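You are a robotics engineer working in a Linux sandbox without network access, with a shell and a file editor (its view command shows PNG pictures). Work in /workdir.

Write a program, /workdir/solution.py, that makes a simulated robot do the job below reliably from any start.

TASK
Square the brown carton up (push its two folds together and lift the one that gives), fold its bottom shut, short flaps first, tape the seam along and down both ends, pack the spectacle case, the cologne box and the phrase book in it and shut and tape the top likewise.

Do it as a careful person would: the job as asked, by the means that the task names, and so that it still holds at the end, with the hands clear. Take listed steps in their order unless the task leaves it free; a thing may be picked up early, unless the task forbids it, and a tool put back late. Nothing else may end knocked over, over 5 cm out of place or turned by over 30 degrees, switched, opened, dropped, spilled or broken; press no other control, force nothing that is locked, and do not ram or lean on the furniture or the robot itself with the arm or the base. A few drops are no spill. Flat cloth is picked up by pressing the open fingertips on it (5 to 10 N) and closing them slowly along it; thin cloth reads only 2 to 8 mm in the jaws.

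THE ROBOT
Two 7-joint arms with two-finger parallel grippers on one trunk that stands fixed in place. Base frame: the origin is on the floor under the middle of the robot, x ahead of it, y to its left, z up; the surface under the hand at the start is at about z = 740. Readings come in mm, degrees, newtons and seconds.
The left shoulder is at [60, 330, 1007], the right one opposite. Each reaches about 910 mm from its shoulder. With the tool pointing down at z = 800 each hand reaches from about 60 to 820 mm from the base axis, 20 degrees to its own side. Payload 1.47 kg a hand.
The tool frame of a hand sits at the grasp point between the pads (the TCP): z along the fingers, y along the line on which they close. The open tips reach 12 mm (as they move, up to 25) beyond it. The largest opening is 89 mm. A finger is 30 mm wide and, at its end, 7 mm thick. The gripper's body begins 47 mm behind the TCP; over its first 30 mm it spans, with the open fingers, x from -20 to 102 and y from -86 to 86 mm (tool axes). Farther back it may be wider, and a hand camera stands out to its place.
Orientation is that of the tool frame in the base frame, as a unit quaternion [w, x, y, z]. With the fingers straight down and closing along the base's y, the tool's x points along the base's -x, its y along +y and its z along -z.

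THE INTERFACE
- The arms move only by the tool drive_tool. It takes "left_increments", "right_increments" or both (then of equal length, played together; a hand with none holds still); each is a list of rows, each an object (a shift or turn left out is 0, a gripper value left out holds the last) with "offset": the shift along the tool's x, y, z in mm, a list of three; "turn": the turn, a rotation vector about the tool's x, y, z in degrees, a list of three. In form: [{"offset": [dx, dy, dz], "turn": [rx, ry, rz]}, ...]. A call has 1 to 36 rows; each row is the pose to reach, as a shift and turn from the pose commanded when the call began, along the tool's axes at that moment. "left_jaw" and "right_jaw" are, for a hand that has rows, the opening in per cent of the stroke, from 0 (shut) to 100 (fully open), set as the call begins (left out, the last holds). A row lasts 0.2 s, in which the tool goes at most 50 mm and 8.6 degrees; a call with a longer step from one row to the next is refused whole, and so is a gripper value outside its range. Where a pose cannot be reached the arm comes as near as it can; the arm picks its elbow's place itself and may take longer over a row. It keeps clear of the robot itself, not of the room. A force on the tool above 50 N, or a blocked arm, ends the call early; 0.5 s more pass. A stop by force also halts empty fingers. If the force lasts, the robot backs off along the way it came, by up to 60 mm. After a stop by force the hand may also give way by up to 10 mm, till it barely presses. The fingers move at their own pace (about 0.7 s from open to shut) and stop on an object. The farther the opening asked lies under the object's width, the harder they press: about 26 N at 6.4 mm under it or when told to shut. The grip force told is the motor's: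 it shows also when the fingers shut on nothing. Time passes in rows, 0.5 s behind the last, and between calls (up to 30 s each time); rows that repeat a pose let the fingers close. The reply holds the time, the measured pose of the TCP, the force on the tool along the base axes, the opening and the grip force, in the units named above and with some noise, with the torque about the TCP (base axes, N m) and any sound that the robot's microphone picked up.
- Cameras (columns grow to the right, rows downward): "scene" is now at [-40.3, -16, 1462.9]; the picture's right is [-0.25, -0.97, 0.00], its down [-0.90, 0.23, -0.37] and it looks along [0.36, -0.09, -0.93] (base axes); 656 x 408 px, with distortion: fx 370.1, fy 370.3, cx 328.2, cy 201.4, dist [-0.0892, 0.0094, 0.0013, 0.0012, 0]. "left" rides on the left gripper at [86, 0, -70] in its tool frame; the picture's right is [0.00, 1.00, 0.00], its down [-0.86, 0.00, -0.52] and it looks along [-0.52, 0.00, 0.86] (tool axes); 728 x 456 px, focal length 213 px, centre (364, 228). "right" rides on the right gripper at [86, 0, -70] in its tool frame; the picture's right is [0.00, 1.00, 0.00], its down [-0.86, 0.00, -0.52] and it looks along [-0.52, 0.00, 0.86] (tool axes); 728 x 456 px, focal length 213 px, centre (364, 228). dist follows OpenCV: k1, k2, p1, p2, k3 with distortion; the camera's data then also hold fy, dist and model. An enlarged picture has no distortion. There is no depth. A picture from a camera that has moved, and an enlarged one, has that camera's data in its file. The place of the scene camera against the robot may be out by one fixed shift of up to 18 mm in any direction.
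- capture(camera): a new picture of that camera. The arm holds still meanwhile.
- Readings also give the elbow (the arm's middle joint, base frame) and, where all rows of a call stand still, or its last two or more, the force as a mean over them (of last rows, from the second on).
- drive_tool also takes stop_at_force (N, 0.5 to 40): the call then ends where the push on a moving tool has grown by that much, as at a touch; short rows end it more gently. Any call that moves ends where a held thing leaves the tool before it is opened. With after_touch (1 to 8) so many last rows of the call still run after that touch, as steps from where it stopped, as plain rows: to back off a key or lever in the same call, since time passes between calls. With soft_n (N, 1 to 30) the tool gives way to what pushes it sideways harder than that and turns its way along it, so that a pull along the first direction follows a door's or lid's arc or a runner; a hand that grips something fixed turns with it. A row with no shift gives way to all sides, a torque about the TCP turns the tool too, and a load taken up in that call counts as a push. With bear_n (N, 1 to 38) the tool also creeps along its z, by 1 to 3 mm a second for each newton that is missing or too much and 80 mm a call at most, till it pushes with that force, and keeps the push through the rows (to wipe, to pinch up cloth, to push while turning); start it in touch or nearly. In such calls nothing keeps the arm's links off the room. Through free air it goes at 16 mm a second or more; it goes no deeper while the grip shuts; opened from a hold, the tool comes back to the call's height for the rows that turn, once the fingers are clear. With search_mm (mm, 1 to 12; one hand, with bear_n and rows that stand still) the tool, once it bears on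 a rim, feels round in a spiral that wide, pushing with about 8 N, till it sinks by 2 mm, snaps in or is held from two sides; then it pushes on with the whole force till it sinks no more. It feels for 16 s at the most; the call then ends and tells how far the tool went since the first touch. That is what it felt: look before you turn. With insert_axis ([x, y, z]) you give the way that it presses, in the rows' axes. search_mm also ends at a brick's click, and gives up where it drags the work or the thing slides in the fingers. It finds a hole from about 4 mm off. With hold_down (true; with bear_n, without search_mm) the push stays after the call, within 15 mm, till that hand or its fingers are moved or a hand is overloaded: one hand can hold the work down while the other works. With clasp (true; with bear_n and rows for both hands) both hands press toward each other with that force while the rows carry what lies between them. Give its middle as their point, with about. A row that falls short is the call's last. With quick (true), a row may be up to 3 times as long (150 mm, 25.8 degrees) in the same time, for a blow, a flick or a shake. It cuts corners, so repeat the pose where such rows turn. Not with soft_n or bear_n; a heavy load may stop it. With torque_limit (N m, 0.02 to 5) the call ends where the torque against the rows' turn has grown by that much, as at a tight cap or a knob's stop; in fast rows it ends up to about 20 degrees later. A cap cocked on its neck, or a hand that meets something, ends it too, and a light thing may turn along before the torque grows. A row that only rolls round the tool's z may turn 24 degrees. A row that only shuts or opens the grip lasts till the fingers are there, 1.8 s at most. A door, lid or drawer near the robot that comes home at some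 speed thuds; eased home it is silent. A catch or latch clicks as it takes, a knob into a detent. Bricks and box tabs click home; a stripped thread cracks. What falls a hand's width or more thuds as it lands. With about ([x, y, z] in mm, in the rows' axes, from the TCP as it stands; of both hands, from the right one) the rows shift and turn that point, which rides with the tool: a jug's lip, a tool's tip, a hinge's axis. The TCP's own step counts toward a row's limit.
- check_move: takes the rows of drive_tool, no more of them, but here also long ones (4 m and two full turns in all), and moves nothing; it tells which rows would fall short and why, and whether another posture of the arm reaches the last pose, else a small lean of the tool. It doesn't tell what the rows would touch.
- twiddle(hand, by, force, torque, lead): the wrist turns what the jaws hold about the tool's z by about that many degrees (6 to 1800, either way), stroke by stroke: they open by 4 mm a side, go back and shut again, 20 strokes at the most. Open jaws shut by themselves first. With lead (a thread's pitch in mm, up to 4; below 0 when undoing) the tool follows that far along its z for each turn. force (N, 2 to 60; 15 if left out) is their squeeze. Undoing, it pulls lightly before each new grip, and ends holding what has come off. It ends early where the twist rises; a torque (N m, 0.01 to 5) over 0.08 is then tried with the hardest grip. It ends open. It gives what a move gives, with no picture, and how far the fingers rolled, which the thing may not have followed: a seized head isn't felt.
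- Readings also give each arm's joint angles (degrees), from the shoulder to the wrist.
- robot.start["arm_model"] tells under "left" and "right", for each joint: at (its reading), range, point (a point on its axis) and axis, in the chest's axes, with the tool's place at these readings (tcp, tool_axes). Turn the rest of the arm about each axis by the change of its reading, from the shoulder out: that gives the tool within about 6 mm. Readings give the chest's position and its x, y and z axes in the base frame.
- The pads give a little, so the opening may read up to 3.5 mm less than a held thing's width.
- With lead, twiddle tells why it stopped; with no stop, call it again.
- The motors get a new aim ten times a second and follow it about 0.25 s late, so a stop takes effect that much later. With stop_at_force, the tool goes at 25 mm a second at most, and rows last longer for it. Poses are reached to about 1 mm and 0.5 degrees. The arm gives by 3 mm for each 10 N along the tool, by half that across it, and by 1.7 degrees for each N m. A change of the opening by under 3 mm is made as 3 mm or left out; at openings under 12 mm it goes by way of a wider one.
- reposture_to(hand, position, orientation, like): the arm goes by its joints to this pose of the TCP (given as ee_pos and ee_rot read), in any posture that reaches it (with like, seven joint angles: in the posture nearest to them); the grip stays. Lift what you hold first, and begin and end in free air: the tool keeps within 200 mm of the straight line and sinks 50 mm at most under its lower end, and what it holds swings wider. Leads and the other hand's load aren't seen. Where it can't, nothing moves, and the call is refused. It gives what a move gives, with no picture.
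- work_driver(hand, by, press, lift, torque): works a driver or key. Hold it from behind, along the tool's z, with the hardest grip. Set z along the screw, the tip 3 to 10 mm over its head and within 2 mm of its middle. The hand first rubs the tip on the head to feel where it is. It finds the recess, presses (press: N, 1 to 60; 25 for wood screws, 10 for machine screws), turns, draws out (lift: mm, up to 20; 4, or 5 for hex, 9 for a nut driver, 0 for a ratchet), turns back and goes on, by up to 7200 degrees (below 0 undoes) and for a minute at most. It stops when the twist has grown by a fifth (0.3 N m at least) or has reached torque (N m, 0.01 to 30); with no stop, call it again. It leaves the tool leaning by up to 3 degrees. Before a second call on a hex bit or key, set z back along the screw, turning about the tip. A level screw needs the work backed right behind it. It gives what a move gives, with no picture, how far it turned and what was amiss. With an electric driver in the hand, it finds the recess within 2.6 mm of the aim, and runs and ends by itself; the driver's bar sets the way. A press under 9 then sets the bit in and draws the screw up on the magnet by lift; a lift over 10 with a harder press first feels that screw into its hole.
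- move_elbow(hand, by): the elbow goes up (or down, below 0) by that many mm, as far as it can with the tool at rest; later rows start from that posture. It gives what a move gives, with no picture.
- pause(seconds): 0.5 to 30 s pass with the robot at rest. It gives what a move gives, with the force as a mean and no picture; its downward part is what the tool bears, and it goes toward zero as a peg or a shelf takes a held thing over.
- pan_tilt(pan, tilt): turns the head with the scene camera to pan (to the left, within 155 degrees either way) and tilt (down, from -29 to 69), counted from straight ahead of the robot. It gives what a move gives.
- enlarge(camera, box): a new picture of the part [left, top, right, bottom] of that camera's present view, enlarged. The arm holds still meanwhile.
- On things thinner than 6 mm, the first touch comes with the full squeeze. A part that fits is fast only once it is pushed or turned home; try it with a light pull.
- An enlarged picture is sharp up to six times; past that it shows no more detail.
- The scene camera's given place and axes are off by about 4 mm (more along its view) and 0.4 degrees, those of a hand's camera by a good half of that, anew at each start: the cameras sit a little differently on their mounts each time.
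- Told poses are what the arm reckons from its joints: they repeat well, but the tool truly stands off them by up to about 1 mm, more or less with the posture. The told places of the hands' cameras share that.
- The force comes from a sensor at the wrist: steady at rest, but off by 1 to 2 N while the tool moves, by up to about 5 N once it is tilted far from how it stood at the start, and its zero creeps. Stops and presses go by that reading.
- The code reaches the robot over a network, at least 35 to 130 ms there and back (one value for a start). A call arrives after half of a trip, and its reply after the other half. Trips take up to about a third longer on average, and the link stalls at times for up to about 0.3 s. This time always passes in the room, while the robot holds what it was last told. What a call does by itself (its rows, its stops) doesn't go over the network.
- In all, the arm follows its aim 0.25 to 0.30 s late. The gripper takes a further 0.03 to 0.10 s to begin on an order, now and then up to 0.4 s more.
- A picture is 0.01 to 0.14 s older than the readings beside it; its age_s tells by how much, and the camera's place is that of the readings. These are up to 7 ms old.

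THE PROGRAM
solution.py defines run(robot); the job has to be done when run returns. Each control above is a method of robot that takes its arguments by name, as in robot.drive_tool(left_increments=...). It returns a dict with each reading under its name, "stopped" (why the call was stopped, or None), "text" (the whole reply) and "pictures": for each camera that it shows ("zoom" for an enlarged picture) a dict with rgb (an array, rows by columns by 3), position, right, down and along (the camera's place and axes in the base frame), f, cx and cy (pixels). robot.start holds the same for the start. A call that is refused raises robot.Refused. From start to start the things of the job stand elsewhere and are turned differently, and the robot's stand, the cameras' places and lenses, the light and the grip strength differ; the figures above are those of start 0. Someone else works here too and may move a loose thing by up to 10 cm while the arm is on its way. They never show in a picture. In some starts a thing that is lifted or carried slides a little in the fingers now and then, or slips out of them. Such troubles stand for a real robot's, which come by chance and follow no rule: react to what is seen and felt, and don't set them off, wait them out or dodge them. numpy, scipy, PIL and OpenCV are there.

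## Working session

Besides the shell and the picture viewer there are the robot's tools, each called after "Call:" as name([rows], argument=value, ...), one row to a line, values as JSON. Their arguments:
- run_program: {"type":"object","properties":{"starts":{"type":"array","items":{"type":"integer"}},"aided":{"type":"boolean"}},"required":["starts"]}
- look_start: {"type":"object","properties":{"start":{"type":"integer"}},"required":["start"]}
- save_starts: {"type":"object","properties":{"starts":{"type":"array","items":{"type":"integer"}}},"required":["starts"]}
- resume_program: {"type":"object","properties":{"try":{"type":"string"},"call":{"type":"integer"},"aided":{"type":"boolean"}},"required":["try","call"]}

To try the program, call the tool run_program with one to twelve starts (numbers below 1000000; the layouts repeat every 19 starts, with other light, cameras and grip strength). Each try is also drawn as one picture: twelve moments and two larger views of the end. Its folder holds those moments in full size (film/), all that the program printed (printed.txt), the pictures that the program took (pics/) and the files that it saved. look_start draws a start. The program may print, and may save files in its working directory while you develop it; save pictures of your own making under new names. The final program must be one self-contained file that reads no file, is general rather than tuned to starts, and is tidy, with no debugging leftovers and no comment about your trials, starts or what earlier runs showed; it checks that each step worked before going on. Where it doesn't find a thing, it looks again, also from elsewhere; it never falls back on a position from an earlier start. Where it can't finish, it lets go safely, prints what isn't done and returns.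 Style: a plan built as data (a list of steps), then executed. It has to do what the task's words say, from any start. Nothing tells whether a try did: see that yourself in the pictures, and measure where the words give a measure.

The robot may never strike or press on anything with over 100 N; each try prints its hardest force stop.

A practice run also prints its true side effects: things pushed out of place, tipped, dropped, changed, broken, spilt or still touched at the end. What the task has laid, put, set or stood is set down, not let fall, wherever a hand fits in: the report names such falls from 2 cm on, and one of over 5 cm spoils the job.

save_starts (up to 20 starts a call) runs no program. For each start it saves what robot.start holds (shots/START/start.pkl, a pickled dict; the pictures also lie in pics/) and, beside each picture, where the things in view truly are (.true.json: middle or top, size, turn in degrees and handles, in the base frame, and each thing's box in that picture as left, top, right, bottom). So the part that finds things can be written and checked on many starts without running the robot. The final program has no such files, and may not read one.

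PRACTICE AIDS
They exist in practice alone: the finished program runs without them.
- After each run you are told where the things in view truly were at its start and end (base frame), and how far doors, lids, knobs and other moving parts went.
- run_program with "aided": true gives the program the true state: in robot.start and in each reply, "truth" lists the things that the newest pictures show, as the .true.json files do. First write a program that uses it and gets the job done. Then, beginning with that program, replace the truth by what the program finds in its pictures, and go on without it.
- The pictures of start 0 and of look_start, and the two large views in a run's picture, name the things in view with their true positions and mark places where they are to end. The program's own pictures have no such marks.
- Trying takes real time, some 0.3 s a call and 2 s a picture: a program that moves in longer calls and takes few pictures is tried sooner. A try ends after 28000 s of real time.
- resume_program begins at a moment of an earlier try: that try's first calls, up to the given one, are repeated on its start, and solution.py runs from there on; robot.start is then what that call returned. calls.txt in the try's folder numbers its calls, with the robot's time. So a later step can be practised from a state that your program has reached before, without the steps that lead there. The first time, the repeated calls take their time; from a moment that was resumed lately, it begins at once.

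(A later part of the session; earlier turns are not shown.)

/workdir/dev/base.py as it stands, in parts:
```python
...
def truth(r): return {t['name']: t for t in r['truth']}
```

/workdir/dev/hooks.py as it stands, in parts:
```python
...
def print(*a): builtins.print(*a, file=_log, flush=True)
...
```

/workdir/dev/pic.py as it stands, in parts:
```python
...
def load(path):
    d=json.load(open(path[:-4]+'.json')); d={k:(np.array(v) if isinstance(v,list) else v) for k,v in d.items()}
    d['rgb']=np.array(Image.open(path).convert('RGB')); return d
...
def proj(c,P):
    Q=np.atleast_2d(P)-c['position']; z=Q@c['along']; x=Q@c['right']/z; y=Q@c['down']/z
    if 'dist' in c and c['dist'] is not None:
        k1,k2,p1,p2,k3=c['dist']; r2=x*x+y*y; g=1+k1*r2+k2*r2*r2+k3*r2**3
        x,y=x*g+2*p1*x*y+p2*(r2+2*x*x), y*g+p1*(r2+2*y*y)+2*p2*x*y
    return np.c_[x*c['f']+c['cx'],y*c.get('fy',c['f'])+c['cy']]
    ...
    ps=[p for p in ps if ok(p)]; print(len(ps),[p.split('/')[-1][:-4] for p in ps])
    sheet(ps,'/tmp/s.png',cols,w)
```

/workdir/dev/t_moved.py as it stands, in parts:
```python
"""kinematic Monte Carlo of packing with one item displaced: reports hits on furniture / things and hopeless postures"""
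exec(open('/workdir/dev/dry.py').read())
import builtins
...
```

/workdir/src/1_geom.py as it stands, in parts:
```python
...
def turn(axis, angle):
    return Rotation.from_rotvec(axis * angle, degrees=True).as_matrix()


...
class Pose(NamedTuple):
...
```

```bash
cd /workdir; sed -n '/== 4 tape/,$p' runs/078_start154/log.txt | grep -v " q \[" | cut -c1-170 | head -70
```

```text
== 4 tape the bottom call 142 t 275
   see tape gun [r] at [ 729.8 -682.9] -4.3 bend -0 misfit 0.04 moved 4 err [ 4.5 -2.2] 0.7
   inhand tape gun [-0.5  0.5 -0.6] 0.6 misfit 0.03 true centre [ 34.  -18.5  37.8]
   see bottom folded [lr] at [ 368.2 -260.7] -3.9 bend 4 misfit 0.05 moved 3 err [-0.3 -3.2] 1.1
   inhand tape gun [-0.5 -0.1  0.3] -0.8 misfit 0.04 true centre [ 36.1 -18.   38.3]
   190 >> heard: rip, rip
lift -1
   199 >> stopped in row 4 (left hand): the held thing left the tool; the commanded pose is now the measured one
   203 >> heard: rip, rip, rip, rip, rip, rip
   219 >> heard: rip, rip
   heard rrr|r|||r|rrrrrrr|r|rrr|s
   227 >> heard: thud
   227 >> stopped in row 5 (right hand): the held thing left the tool; the commanded pose is now the measured one
   at ['put_back:1453', 'enter:1068', 'move:404', 'play:362', 'check_load:392'] call 227
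Could not tape the bottom: the tape gun slipped out of the fingers.
   see bottom folded [s] at [ 372.8 -258.6] -4.4 bend 24 misfit 0.03 moved 5 err [3.3 0.4] 0.6
   see spectacle case [s] at [413.1  36.8] 0.6 bend 0 misfit 0.04 moved 0 err [1.1 2.8] 0.6
   see cologne box [s] at [404.8 -58.2] 4.6 bend 0 misfit 0.02 moved 0 err [2.8 1.8] 0.6
   see phrase book [s] at [601.2  13.7] 62.4 bend 0 misfit 0.02 moved 0 err [-0.8  4.7] -0.6
   see tape gun [s] at [ 436.4 -572.1] 132.3 bend 3 misfit 0.32 moved 314
   see overturned tape gun [s] at [ 753.9 -785.2] -19.5 bend 0 misfit 0.09 moved 105 err [ 384.4 -526.2] -14.5
   see tape gun [s] at [ 418.2 -572.8] 136.8 bend 5 misfit 0.33 moved 330
   see overturned tape gun [s] at [ 758.2 -775.8] -17.3 bend -0 misfit 0.09 moved 97 err [ 388.7 -516.8] -12.3
   see tape gun [s] at [ 429.5 -575.7] 134.5 bend -0 misfit 0.32 moved 319
   see overturned tape gun [s] at [ 753.  -776.5] -17.0 bend -0 misfit 0.13 moved 96 err [ 383.5 -517.5] -12.0
   see tape gun [s] at [ 604.8 -816.5] -23.0 bend 0 misfit 0.33 moved 183
   see overturned tape gun [s] at [ 294.4 -722.7] 166.6 bend -0 misfit 0.09 moved 437 err [ -75.1 -463.7] 171.6
   see tape gun [l] at [ 666.1 -885.3] -40.3 bend 0 misfit 0.14 moved 212
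   see overturned tape gun [l] at [ 738.7 -782.2] -23.8 bend 0 misfit 0.02 moved 100 err [ 368.7 -523.7] -18.8
   see tape gun [r] at [ 699.9 -872.2] -29.4 bend 0 misfit 0.40 moved 192
   see overturned tape gun [r] at [ 280.6 -682.7] 159.9 bend 0 misfit 0.10 moved 449 err [ -89.4 -424.2] 164.9
pack fault 1.3844624877231724
   see overturned tape gun [r] at [ 286.2 -644.4] 149.9 bend 4 misfit 0.24 moved 488
   see overturned tape gun [r] at [ 734.9 -762.3] -16.4 bend 9 misfit 0.30 moved 464 err [ 365.4 -503.3] -11.4
   at ['recover:1628', 'retrieve_gun:1614', 'lay_out:1583', 'take:1427', 'reach_for:1420', 'aim_at:1414', 'home_in:1121', 'require:36'] call 267
Could not tape the bottom: "overturned tape gun" is not where it was seen.
   see bottom folded [s] at [ 372.7 -258.3] -4.5 bend 25 misfit 0.03 moved 0 err [3.2 0.7] 0.5
   see spectacle case [s] at [413.5  37.5] 1.3 bend -0 misfit 0.04 moved 1 err [1.5 3.5] 1.3
   see cologne box [s] at [405.4 -57.9] 3.4 bend 0 misfit 0.02 moved 1 err [3.4 2.1] -0.6
   see phrase book [s] at [601.6  13.9] 61.2 bend -0 misfit 0.02 moved 0 err [-0.4  4.9] -1.8
   see tape gun [s] at [ 423.9 -576.7] 136.0 bend 3 misfit 0.32 moved 324
   see overturned tape gun [s] at [ 753.3 -787.5] -19.8 bend 0 misfit 0.09 moved 107 err [ 383.8 -528.5] -14.8
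pack fault 1.2425361227935483
   see overturned tape gun [r] at [ 285.6 -649. ] 150.9 bend 0 misfit 0.24 moved 488
   see overturned tape gun [r] at [ 734.3 -762.3] -16.4 bend 0 misfit 0.31 moved 463 err [ 364.8 -503.3] -11.4
   at ['recover:1628', 'retrieve_gun:1614', 'lay_out:1583', 'take:1427', 'reach_for:1420', 'aim_at:1414', 'home_in:1121', 'require:36'] call 283
Could not tape the bottom: "overturned tape gun" is not where it was seen.
   see bottom folded [s] at [ 372.3 -258.7] -4.6 bend 24 misfit 0.04 moved 1 err [2.8 0.3] 0.4
   see spectacle case [s] at [413.7  37.5] 1.3 bend -0 misfit 0.04 moved 0 err [1.7 3.5] 1.3
   see cologne box [s] at [404.7 -58.3] 4.7 bend -0 misfit 0.02 moved 1 err [2.7 1.7] 0.7
   see phrase book [s] at [601.7  14.2] 63.5 bend -0 misfit 0.02 moved 0 err [-0.3  5.2] 0.5
   see tape gun [s] at [ 424.2 -576.9] 136.0 bend 9 misfit 0.32 moved 323
   see overturned tape gun [s] at [ 753.  -787.5] -19.9 bend 1 misfit 0.09 moved 107 err [ 383.5 -528.5] -14.9
   see tape gun [s] at [ 723.9 -864.3] -24.6 bend 1 misfit 0.30 moved 181
   see overturned tape gun [s] at [ 760.6 -777.9] -17.4 bend 0 misfit 0.11 moved 100 err [ 391.1 -518.9] -12.4
   see tape gun [s] at [ 429.2 -579.1] 135.5 bend 0 misfit 0.33 moved 318
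   see overturned tape gun [s] at [ 751.7 -787.7] -19.6 bend -0 misfit 0.12 moved 107 err [ 382.2 -528.7] -14.6
   see tape gun [s] at [ 429.3 -578.7] 135.5 bend 0 misfit 0.31 moved 318
   see overturned tape gun [s] at [ 755.9 -774.7] -17.1 bend 0 misfit 0.10 moved 95 err [ 386.4 -515.7] -12.1
   see tape gun [l] at [ 662.7 -891.9] -41.8 bend -5 misfit 0.16 moved 219
   see overturned tape gun [l] at [ 737.3 -783.4] -24.3 bend -0 misfit 0.02 moved 101 err [ 367.3 -524.9] -19.3
   see tape gun [r] at [ 707.1 -857.9] -26.0 bend -0 misfit 0.41 moved 176
   see overturned tape gun [r] at [ 279.9 -679.1] 159.4 bend 0 misfit 0.10 moved 450 err [ -90.1 -420.6] 164.4
pack fault 1.2874648758332725
   see overturned tape gun [r] at [ 285.8 -643.5] 149.8 bend 0 misfit 0.24 moved 489
   see overturned tape gun [r] at [ 734.8 -760.7] -16.0 bend 12 misfit 0.30 moved 464 err [ 365.3 -501.7] -11.0
   at ['recover:1628', 'retrieve_gun:1614', 'lay_out:1583', 'take:1427', 'reach_for:1420', 'aim_at:1414', 'home_in:1121', 'require:36'] call 319
Could not tape the bottom: "overturned tape gun" is not where it was seen.
   see bottom folded [s] at [ 373.7 -259.4] -4.4 bend 24 misfit 0.03 moved 2 err [ 4.2 -0.4] 0.6
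   see spectacle case [s] at [412.1  37.2] 0.6 bend 0 misfit 0.03 moved 2 err [0.1 3.2] 0.6
```

View /workdir/runs/078_start154/film.png

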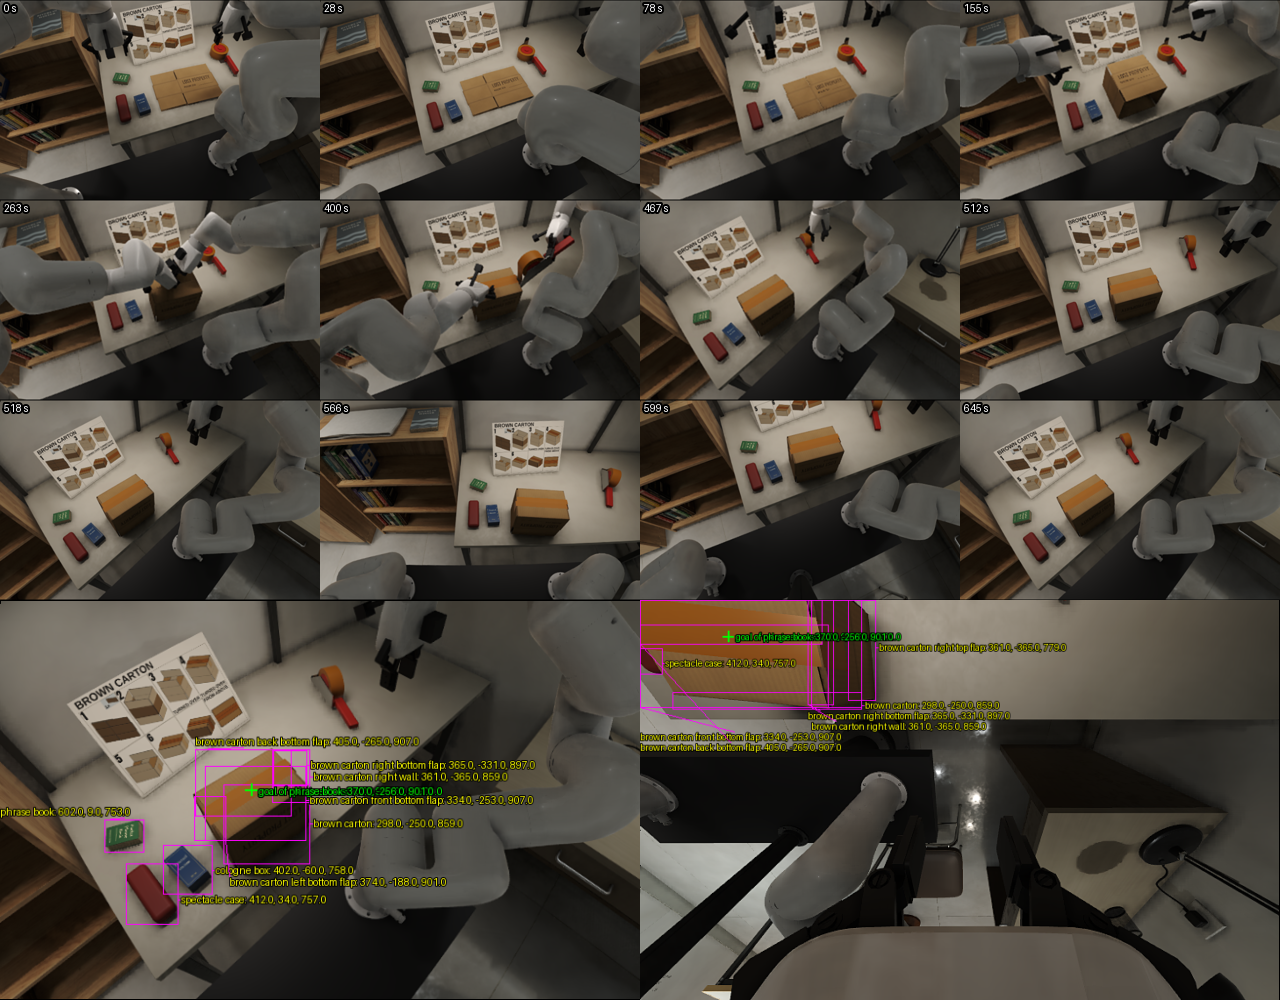

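View /workdir/runs/078_start158/film.png

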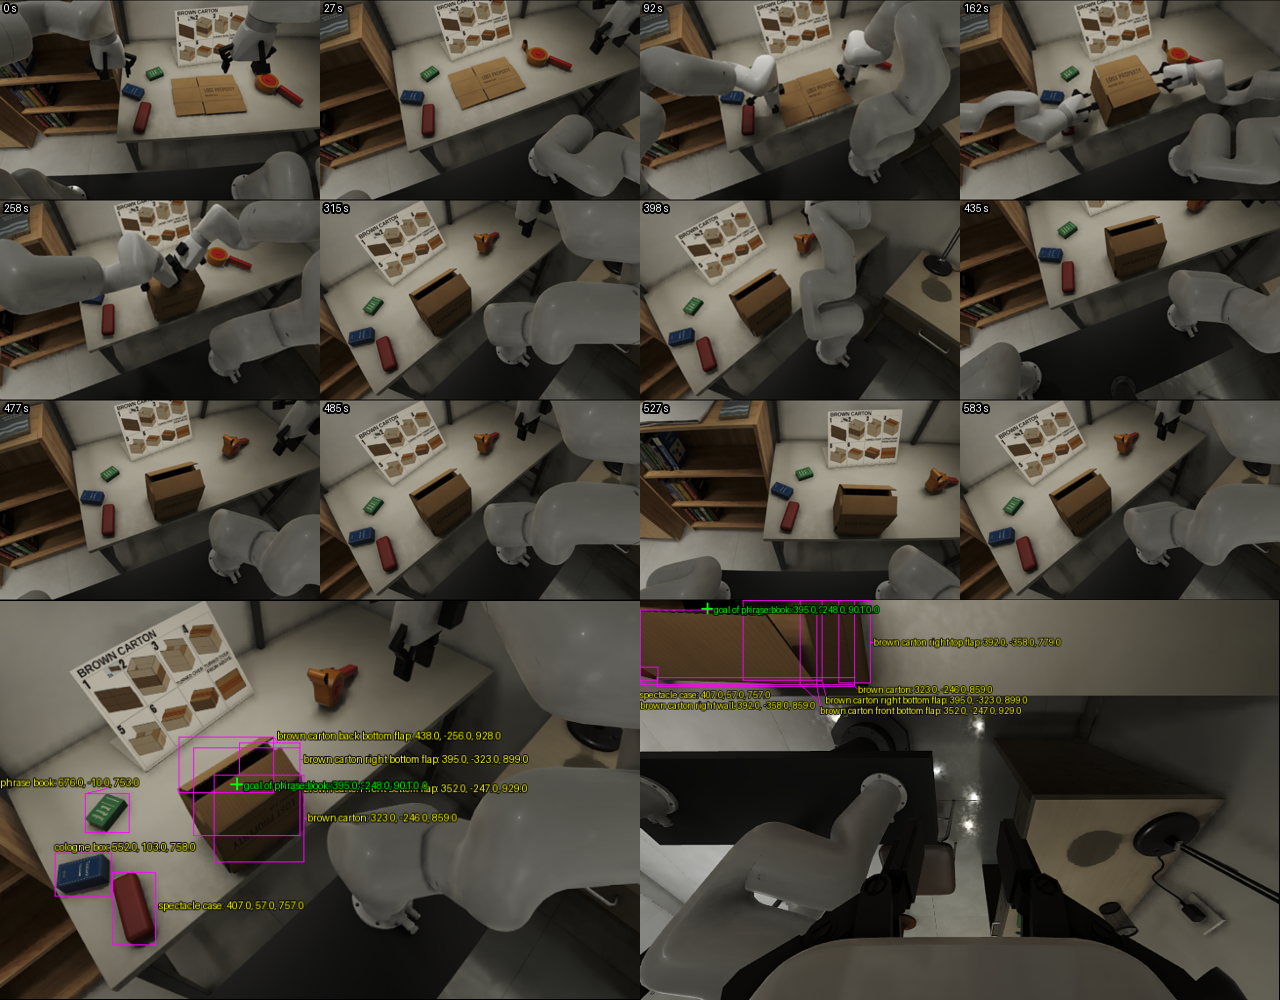

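```bash
cd /workdir; sed -n '/== 4 tape/,$p' runs/078_start158/log.txt | grep -v " q \[" | grep -E "gun|at \['" | cut -c1-120 | head -24; for s in 154 158; do ls runs/078_start$s/pics | grep png | tail -62 | tr '\n' ' ' | sed 's/.png//g'; echo; python3 - <<E
import json
for l in open('/workdir/runs/078_start$s/truth.jsonl'):
    d=json.loads(l)
    for t in d['truth']:
        if 'gun' in t['name']: last=(d['n'],t)
print(last)
E
done; cat dev/pic.py | head -40
```

```text
   see tape gun [r] at [ 683.4 -585.5] 36.4 bend 8 misfit 0.02 moved 8 err [2.7 1. ] 0.4
   inhand tape gun [-1.2  0.6  1.2] 0.5 misfit 0.03 true centre [ 34.9 -16.6  39.1]
   at ['lay_strip:1478', 'enter:1067', 'begin:497', 'withdraw:443', 'move:404', 'play:362', 'check_load:392'] call 160
Could not tape the bottom: the tape gun slipped out of the fingers.
   see tape gun [s] at [ 585.8 -583.6] 106.9 bend -0 misfit 0.42 moved 98
   see overturned tape gun [s] at [ 436.7 -720.7] 138.7 bend -0 misfit 0.50 moved 281
   see tape gun [s] at [ 686.9 -578.8] 124.0 bend 0 misfit 1.00 moved 8
   see overturned tape gun [s] at [ 768.1 -956.1] -57.3 bend 1 misfit 0.03 moved 380
   see tape gun [s] at [ 727.2 -800.3] 40.4 bend 1 misfit 0.30 moved 219
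   see overturned tape gun [s] at [  725.3 -1024.4] -72.1 bend 0 misfit 0.27 moved 441
   see tape gun [s] at [ 588.9 -594.9] 107.2 bend -0 misfit 0.40 moved 95
   see overturned tape gun [s] at [ 433.7 -719.2] 138.9 bend 2 misfit 1.00 moved 283
   see tape gun [l] at [ 640.7 -690.4] 120.1 bend -0 misfit 1.00 moved 113
   see overturned tape gun [l] at [  730.2 -1120.3] -76.8 bend -0 misfit 1.00 moved 537 err [ 335.2 -868.8] -74.8
   see tape gun [r] at [ 593.2 -924.5] -75.2 bend 4 misfit 0.62 moved 351
   see overturned tape gun [r] at [ 569.8 -601.2] 97.1 bend 0 misfit 0.47 moved 115 err [ 174.8 -349.7] 99.1
   see overturned tape gun [r] at [  711.8 -1043.6] -77.4 bend 1 misfit 0.28 moved 104
   see overturned tape gun [r] at [  699.9 -1056.3] -80.8 bend 9 misfit 0.19 moved 17
   see overturned tape gun [r] at [  697.7 -1056.3] -81.2 bend 10 misfit 0.18 moved 2
   at ['recover:1628', 'retrieve_gun:1614', 'lay_out:1583', 'take:1428', 'feel_way:408', 'move:404', 'play:369'] call 20
   see tape gun [s] at [ 589.1 -589.5] 106.3 bend 8 misfit 0.42 moved 94
   see overturned tape gun [s] at [ 437.3 -719.3] 138.6 bend 0 misfit 0.50 moved 280
   see tape gun [s] at [ 643.6 -576.2] 141.7 bend 0 misfit 1.00 moved 41
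   see overturned tape gun [s] at [ 773.4 -948.8] -55.5 bend 0 misfit 0.03 moved 374
037_right 057_left 058_right 068_left 069_right 099_left 100_right 101_scene 109_left 110_right 131_left 132_right 133_scene 140_left 141_right 168_left 169_right 170_scene 180_right 186_right 198_left 199_right 215_right 274_scene 276_scene 278_scene 280_scene 282_scene 287_left 292_right 301_right 304_right 311_scene 313_scene 318_right 320_right 328_scene 330_scene 332_scene 334_scene 336_scene 341_left 346_right 355_right 357_right 365_scene 367_scene 369_scene 371_scene 373_scene 378_right 380_right 387_scene 389_scene 391_scene 393_scene 395_scene 400_left 405_right 414_right 416_right 417_scene 
(378, {'name': 'red tape gun', 'centre': [587.0, -768.0, 786.0], 'size': [307.0, 125.0, 58.0], 'yaw': -22.0, 'tilt': 90, 'foot_top_z': [706.0, 865.0], 'handles': [[503.0, -734.0, 758.0]]})
098_left 099_right 100_scene 108_left 109_right 130_left 131_right 132_scene 139_left 140_right 168_left 169_right 170_scene 181_right 186_right 197_scene 199_scene 201_scene 203_scene 205_scene 210_left 215_right 225_right 227_right 229_right 241_scene 243_scene 245_scene 247_scene 249_scene 254_left 259_right 269_right 271_right 273_right 285_scene 287_scene 289_scene 291_scene 293_scene 298_left 303_right 312_right 321_scene 323_scene 325_scene 327_scene 329_scene 334_left 339_right 348_right 357_scene 359_scene 361_scene 363_scene 365_scene 370_left 375_right 384_right 386_right 388_right 393_scene 
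(356, {'name': 'red tape gun', 'centre': [596.0, -743.0, 789.0], 'size': [307.0, 125.0, 58.0], 'yaw': 108.0, 'tilt': 90, 'foot_top_z': [676.0, 903.0], 'handles': [[625.0, -832.0, 772.0]]})
import json, numpy as np, cv2
from PIL import Image
def load(path):
    d=json.load(open(path[:-4]+'.json')); d={k:(np.array(v) if isinstance(v,list) else v) for k,v in d.items()}
    d['rgb']=np.array(Image.open(path).convert('RGB')); return d
def ray(c,uv):
    uv=np.atleast_2d(np.asarray(uv,float)); fy=c.get('fy',c['f'])
    if 'dist' in c and c['dist'] is not None:
        K=np.array([[c['f'],0,c['cx']],[0,fy,c['cy']],[0,0,1.]])
        xy=cv2.undistortPoints(uv[:,None,:],K,np.asarray(c['dist'],float))[:,0]
    else: xy=(uv-[c['cx'],c['cy']])/[c['f'],fy]
    return xy[:,:1]*c['right']+xy[:,1:]*c['down']+c['along']
def onz(c,uv,z):
    d=ray(c,uv); return c['position']+d*((z-c['position'][2])/d[:,2:])
def proj(c,P):
    Q=np.atleast_2d(P)-c['position']; z=Q@c['along']; x=Q@c['right']/z; y=Q@c['down']/z
    if 'dist' in c and c['dist'] is not None:
        k1,k2,p1,p2,k3=c['dist']; r2=x*x+y*y; g=1+k1*r2+k2*r2*r2+k3*r2**3
        x,y=x*g+2*p1*x*y+p2*(r2+2*x*x), y*g+p1*(r2+2*y*y)+2*p2*x*y
    return np.c_[x*c['f']+c['cx'],y*c.get('fy',c['f'])+c['cy']]
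def tri(obs):
    A=np.zeros((3,3)); b=np.zeros(3)
    for c,uv in obs:
        d=ray(c,uv)[0]; d/=np.linalg.norm(d); M=np.eye(3)-np.outer(d,d); A+=M; b+=M@c['position']
    return np.linalg.solve(A,b)
def sheet(paths,out,cols=3,w=600):
    ims=[]
    for p in paths:
        im=np.array(Image.open(p).convert('RGB')); im=cv2.resize(im,(w,int(w*456/728)),interpolation=cv2.INTER_AREA)
        cv2.putText(im,p.split('/')[-1][:-4],(4,14),0,0.5,(255,255,0),1); ims.append(im)
    while len(ims)%cols: ims.append(ims[0]*0)
    Image.fromarray(np.vstack([np.hstack(ims[i:i+cols]) for i in range(0,len(ims),cols)])).save(out)
if __name__=='__main__':
    import sys,glob
    run=sys.argv[1]; run=glob.glob(f'/workdir/runs/{int(run):03d}_*')[0]
    cols=int(sys.argv[2]); w=int(sys.argv[3])
    ps=sorted(glob.glob(run+'/pics/*.png'))
    sel=sys.argv[4:]
    def ok(p):
        n=p.split('/')[-1]; k=int(n.split('_')[0])
```

```bash
cd /workdir; cat > /tmp/crop.py <<'E'
import sys; sys.path.insert(0,'/workdir/dev')
from pic import *
def crop(path,c,half=190,size=320):
    p=load(path); uv=proj(p,np.array(c,float))[0]; d=(np.array(c)-p['position'])@p['along']; r=half*p['f']/d
    M=np.array([[size/2/r,0,size/2-uv[0]*size/2/r],[0,size/2/r,size/2-uv[1]*size/2/r]])
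    im=cv2.warpAffine(p['rgb'],M,(size,size),flags=cv2.INTER_CUBIC); im=np.clip(im*(230/np.percentile(im,97)),0,255).astype(np.uint8).copy()
    cv2.putText(im,path.split('/')[-1][:-4],(4,14),0,.5,(255,255,0),1); return im
if __name__=='__main__':
    a=[crop(f'/workdir/runs/078_start154/pics/{n}.png',(587,-768,786)) for n in ('282_scene','287_left','292_right','301_right')]
    b=[crop(f'/workdir/runs/078_start158/pics/{n}.png',(596,-743,789)) for n in ('205_scene','210_left','215_right','225_right')]
    Image.fromarray(np.vstack([np.hstack(a),np.hstack(b)])).save('/tmp/s.png')
E
python3 /tmp/crop.py; python3 - <<'E'
import json,glob
for f in glob.glob('/workdir/runs/0[56]*/truth.jsonl'):
    seen=set()
    for l in open(f):
        try: d=json.loads(l)
        except: continue
        for t in d['truth']:
            if 'gun' in t['name'] and 20<t['tilt']<160 and t['centre'][2]<810:
                k=(round(t['yaw']/10),t['tilt'])
                if k not in seen and len(seen)<3: seen.add(k); print(f.split('/')[3],d['n'],t['centre'],t['yaw'],t['tilt'],t['handles'])
E
```

```text
060_start81 179 [378.0, -89.0, 779.0] 42.0 159 [[298.0, -138.0, 769.0]]
061_start92 157 [419.0, -638.0, 786.0] 46.0 90 [[355.0, -703.0, 758.0]]
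065_start92 137 [419.0, -638.0, 786.0] 46.0 90 [[355.0, -703.0, 758.0]]
065_start92 171 [347.0, -596.0, 786.0] 76.0 90 [[325.0, -684.0, 758.0]]
065_start92 325 [421.0, -639.0, 786.0] 45.0 90 [[357.0, -703.0, 758.0]]
066_start92 137 [419.0, -638.0, 786.0] 46.0 90 [[355.0, -703.0, 758.0]]
066_start92 171 [379.0, -608.0, 786.0] 64.0 90 [[339.0, -689.0, 758.0]]
```

View /tmp/s.png

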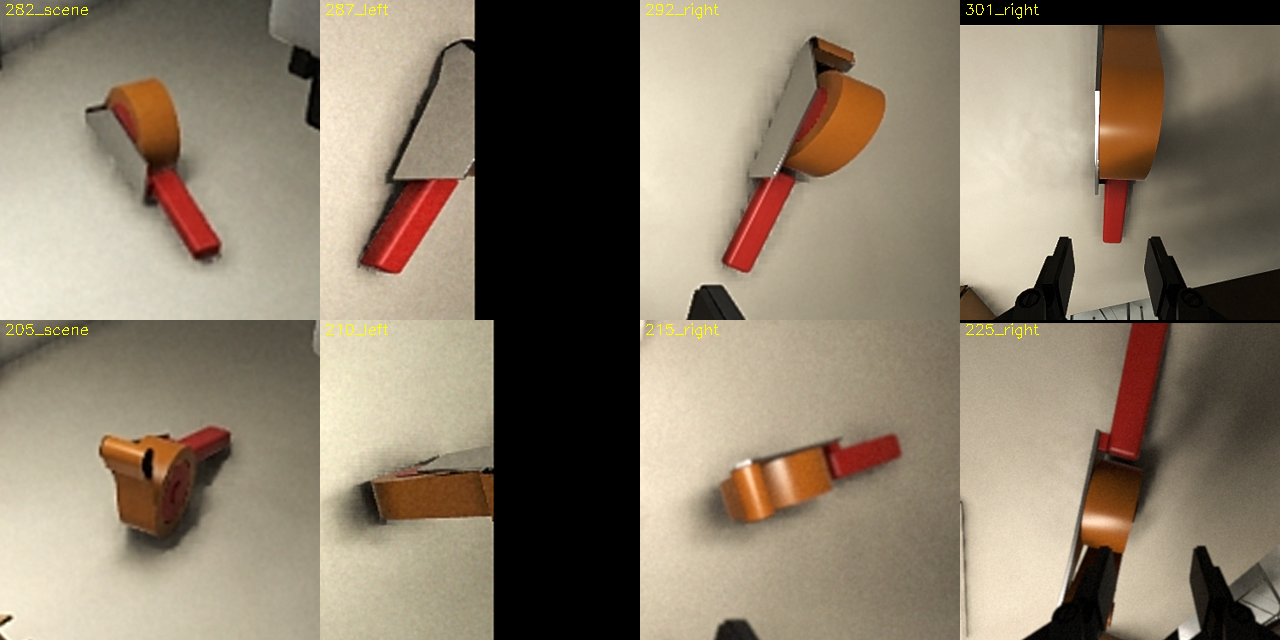

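```bash
cd /workdir
cat > dev/gunset.py <<'E'
import glob,json,pickle,numpy as np,collections
out=[]
for d in sorted(glob.glob('/workdir/runs/0[5-9]*')+glob.glob('/workdir/runs/1*')):
    try: looks=[json.loads(l) for l in open(d+'/looks.jsonl')]; T=[json.loads(l) for l in open(d+'/truth.jsonl')]
    except Exception: continue
    if not looks or 'reply' not in looks[0]: continue
    G=[(x['n'],t) for x in T for t in x['truth'] if 'gun' in t['name']]
    C=[(x['n'],t) for x in T for t in x['truth'] if t['name']=='brown carton']
    log=open(d+'/log.txt').read().split('\n')
    import re
    drops=sorted({int(m) for l in log for m in re.findall(r'check_load.*call (\d+)',l)})
    pics={c:sorted(glob.glob(f'{d}/pics/*_{c}.png'),key=lambda p:int(p.split('/')[-1].split('_')[0])) for c in('scene','left','right')}
    seen=set(); last={}
    for k in looks:
        if 'gun' not in k['shape']: last[k['shape']]=k['true'] or k['guess']
        if 'gun' not in k['shape'] or k['shape']=='tape gun' or k['load'] or tuple(k['shots'][0]) in seen: continue
        seen.add(tuple(k['shots'][0])); n=k['n']
        lo=max([x for x in drops if x<=n],default=0); hi=min([x for x in drops if x>n],default=9999)
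        g=[(abs(m-n),t) for m,t in G if lo<m<hi and t['centre'][2]<800 and abs(m-n)<45]
        if not g: continue
        t=min(g,key=lambda x:x[0])[1]; c,s=k['shots'][0]
        if s>=len(pics[c]): continue
        att='side' if t['tilt']<5 else 'over' if t['tilt']>170 else ('belly' if t['handles'][0][2]<765 else 'back') if t['tilt']==90 else 'other'
        out.append(dict(run=d.split('/')[-1],n=n,pic=pics[c][s],cam=c,reply=k['reply'],true=t,att=att,guess=k['guess'],reach=k['reach'],others=dict(last),dn=min(g,key=lambda x:x[0])[0]))
pickle.dump(out,open('/workdir/dev/gunset.pkl','wb'))
print(len(out)); 
for k,v in collections.Counter((o['run'],o['att'],tuple(int(x) for x in o['true']['centre'][:2]),o['true']['yaw']) for o in out).items(): print(k,v)
E
python3 dev/gunset.py
```

```text
327
('055_start56', 'over', (448, -672), 85.0) 1
('055_start56', 'over', (449, -673), 85.0) 1
('055_start56', 'over', (445, -674), 84.0) 1
('056_start56', 'over', (449, -672), 85.0) 1
('056_start56', 'over', (449, -673), 85.0) 1
('056_start56', 'over', (448, -673), 85.0) 1
('057_start56', 'over', (449, -672), 85.0) 1
('057_start56', 'over', (448, -674), 85.0) 1
('057_start56', 'over', (446, -673), 85.0) 1
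('060_start81', 'other', (378, -89), 42.0) 3
('060_start81', 'other', (377, -87), 40.0) 3
('060_start81', 'over', (339, -599), 17.0) 8
('060_start83', 'over', (406, -744), 101.0) 1
('060_start83', 'over', (404, -744), 101.0) 1
('060_start83', 'over', (405, -744), 101.0) 1
('060_start83', 'over', (403, -745), 101.0) 1
('060_start83', 'over', (401, -746), 101.0) 2
('060_start83', 'over', (397, -748), 100.0) 1
('060_start83', 'over', (396, -749), 100.0) 1
('060_start83', 'over', (398, -749), 100.0) 1
('060_start83', 'over', (395, -749), 100.0) 1
('060_start83', 'over', (395, -750), 100.0) 2
('060_start83', 'over', (390, -753), 99.0) 3
('060_start83', 'over', (388, -753), 99.0) 1
('060_start83', 'over', (387, -754), 99.0) 2
('060_start83', 'over', (381, -757), 98.0) 2
('060_start83', 'over', (382, -757), 98.0) 1
('060_start83', 'over', (380, -758), 98.0) 1
('060_start83', 'over', (377, -759), 97.0) 2
('060_start83', 'over', (375, -761), 97.0) 1
('060_start83', 'over', (373, -761), 97.0) 2
('060_start83', 'over', (373, -762), 97.0) 1
('060_start83', 'over', (371, -763), 96.0) 2
('060_start85', 'over', (532, -568), 36.0) 2
('060_start85', 'over', (531, -568), 36.0) 1
('060_start85', 'over', (665, -457), -58.0) 3
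('060_start86', 'over', (501, -688), -1.0) 3
('060_start86', 'side', (267, -458), -33.0) 15
('061_start87', 'side', (541, -864), 68.0) 6
('061_start88', 'side', (485, -727), 61.0) 6
('061_start89', 'side', (431, -639), 51.0) 1
('061_start90', 'over', (422, -575), 47.0) 1
('061_start90', 'over', (421, -574), 47.0) 1
('061_start91', 'side', (610, -562), 7.0) 1
('061_start92', 'belly', (419, -638), 46.0) 27
('061_start93', 'over', (370, -300), 29.0) 17
('061_start93', 'over', (469, -298), 29.0) 4
('061_start94', 'side', (500, -627), 5.0) 1
('063_start100', 'side', (371, -593), -5.0) 3
('063_start101', 'side', (535, -727), 7.0) 1
('063_start104', 'side', (527, -551), 36.0) 1
('063_start95', 'side', (486, -580), 1.0) 1
('063_start98', 'side', (481, -584), 13.0) 1
('063_start98', 'side', (459, -601), 11.0) 1
('064_start108', 'side', (455, -508), 1.0) 1
('064_start110', 'side', (568, -603), 52.0) 1
('064_start112', 'side', (537, -552), -1.0) 1
('065_start92', 'belly', (419, -638), 46.0) 6
('065_start92', 'belly', (347, -596), 76.0) 31
('065_start92', 'belly', (421, -639), 45.0) 13
('065_start92', 'belly', (348, -595), 76.0) 17
('066_start92', 'belly', (419, -638), 46.0) 6
('066_start92', 'belly', (379, -608), 64.0) 5
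('067_start119', 'side', (382, -599), 17.0) 1
('072_start135', 'side', (598, -662), 7.0) 1
('075_start138', 'side', (257, -711), -64.0) 13
('075_start138', 'over', (349, -663), 68.0) 2
('075_start140', 'side', (483, -630), 13.0) 1
('078_start154', 'belly', (587, -768), -22.0) 33
('078_start158', 'back', (597, -744), 108.0) 13
('078_start158', 'back', (596, -744), 108.0) 9
('078_start158', 'back', (596, -743), 108.0) 19
('078_start162', 'side', (564, -601), -9.0) 1
('078_start164', 'over', (666, -641), 23.0) 2
('078_start172', 'side', (464, -463), 12.0) 1
```

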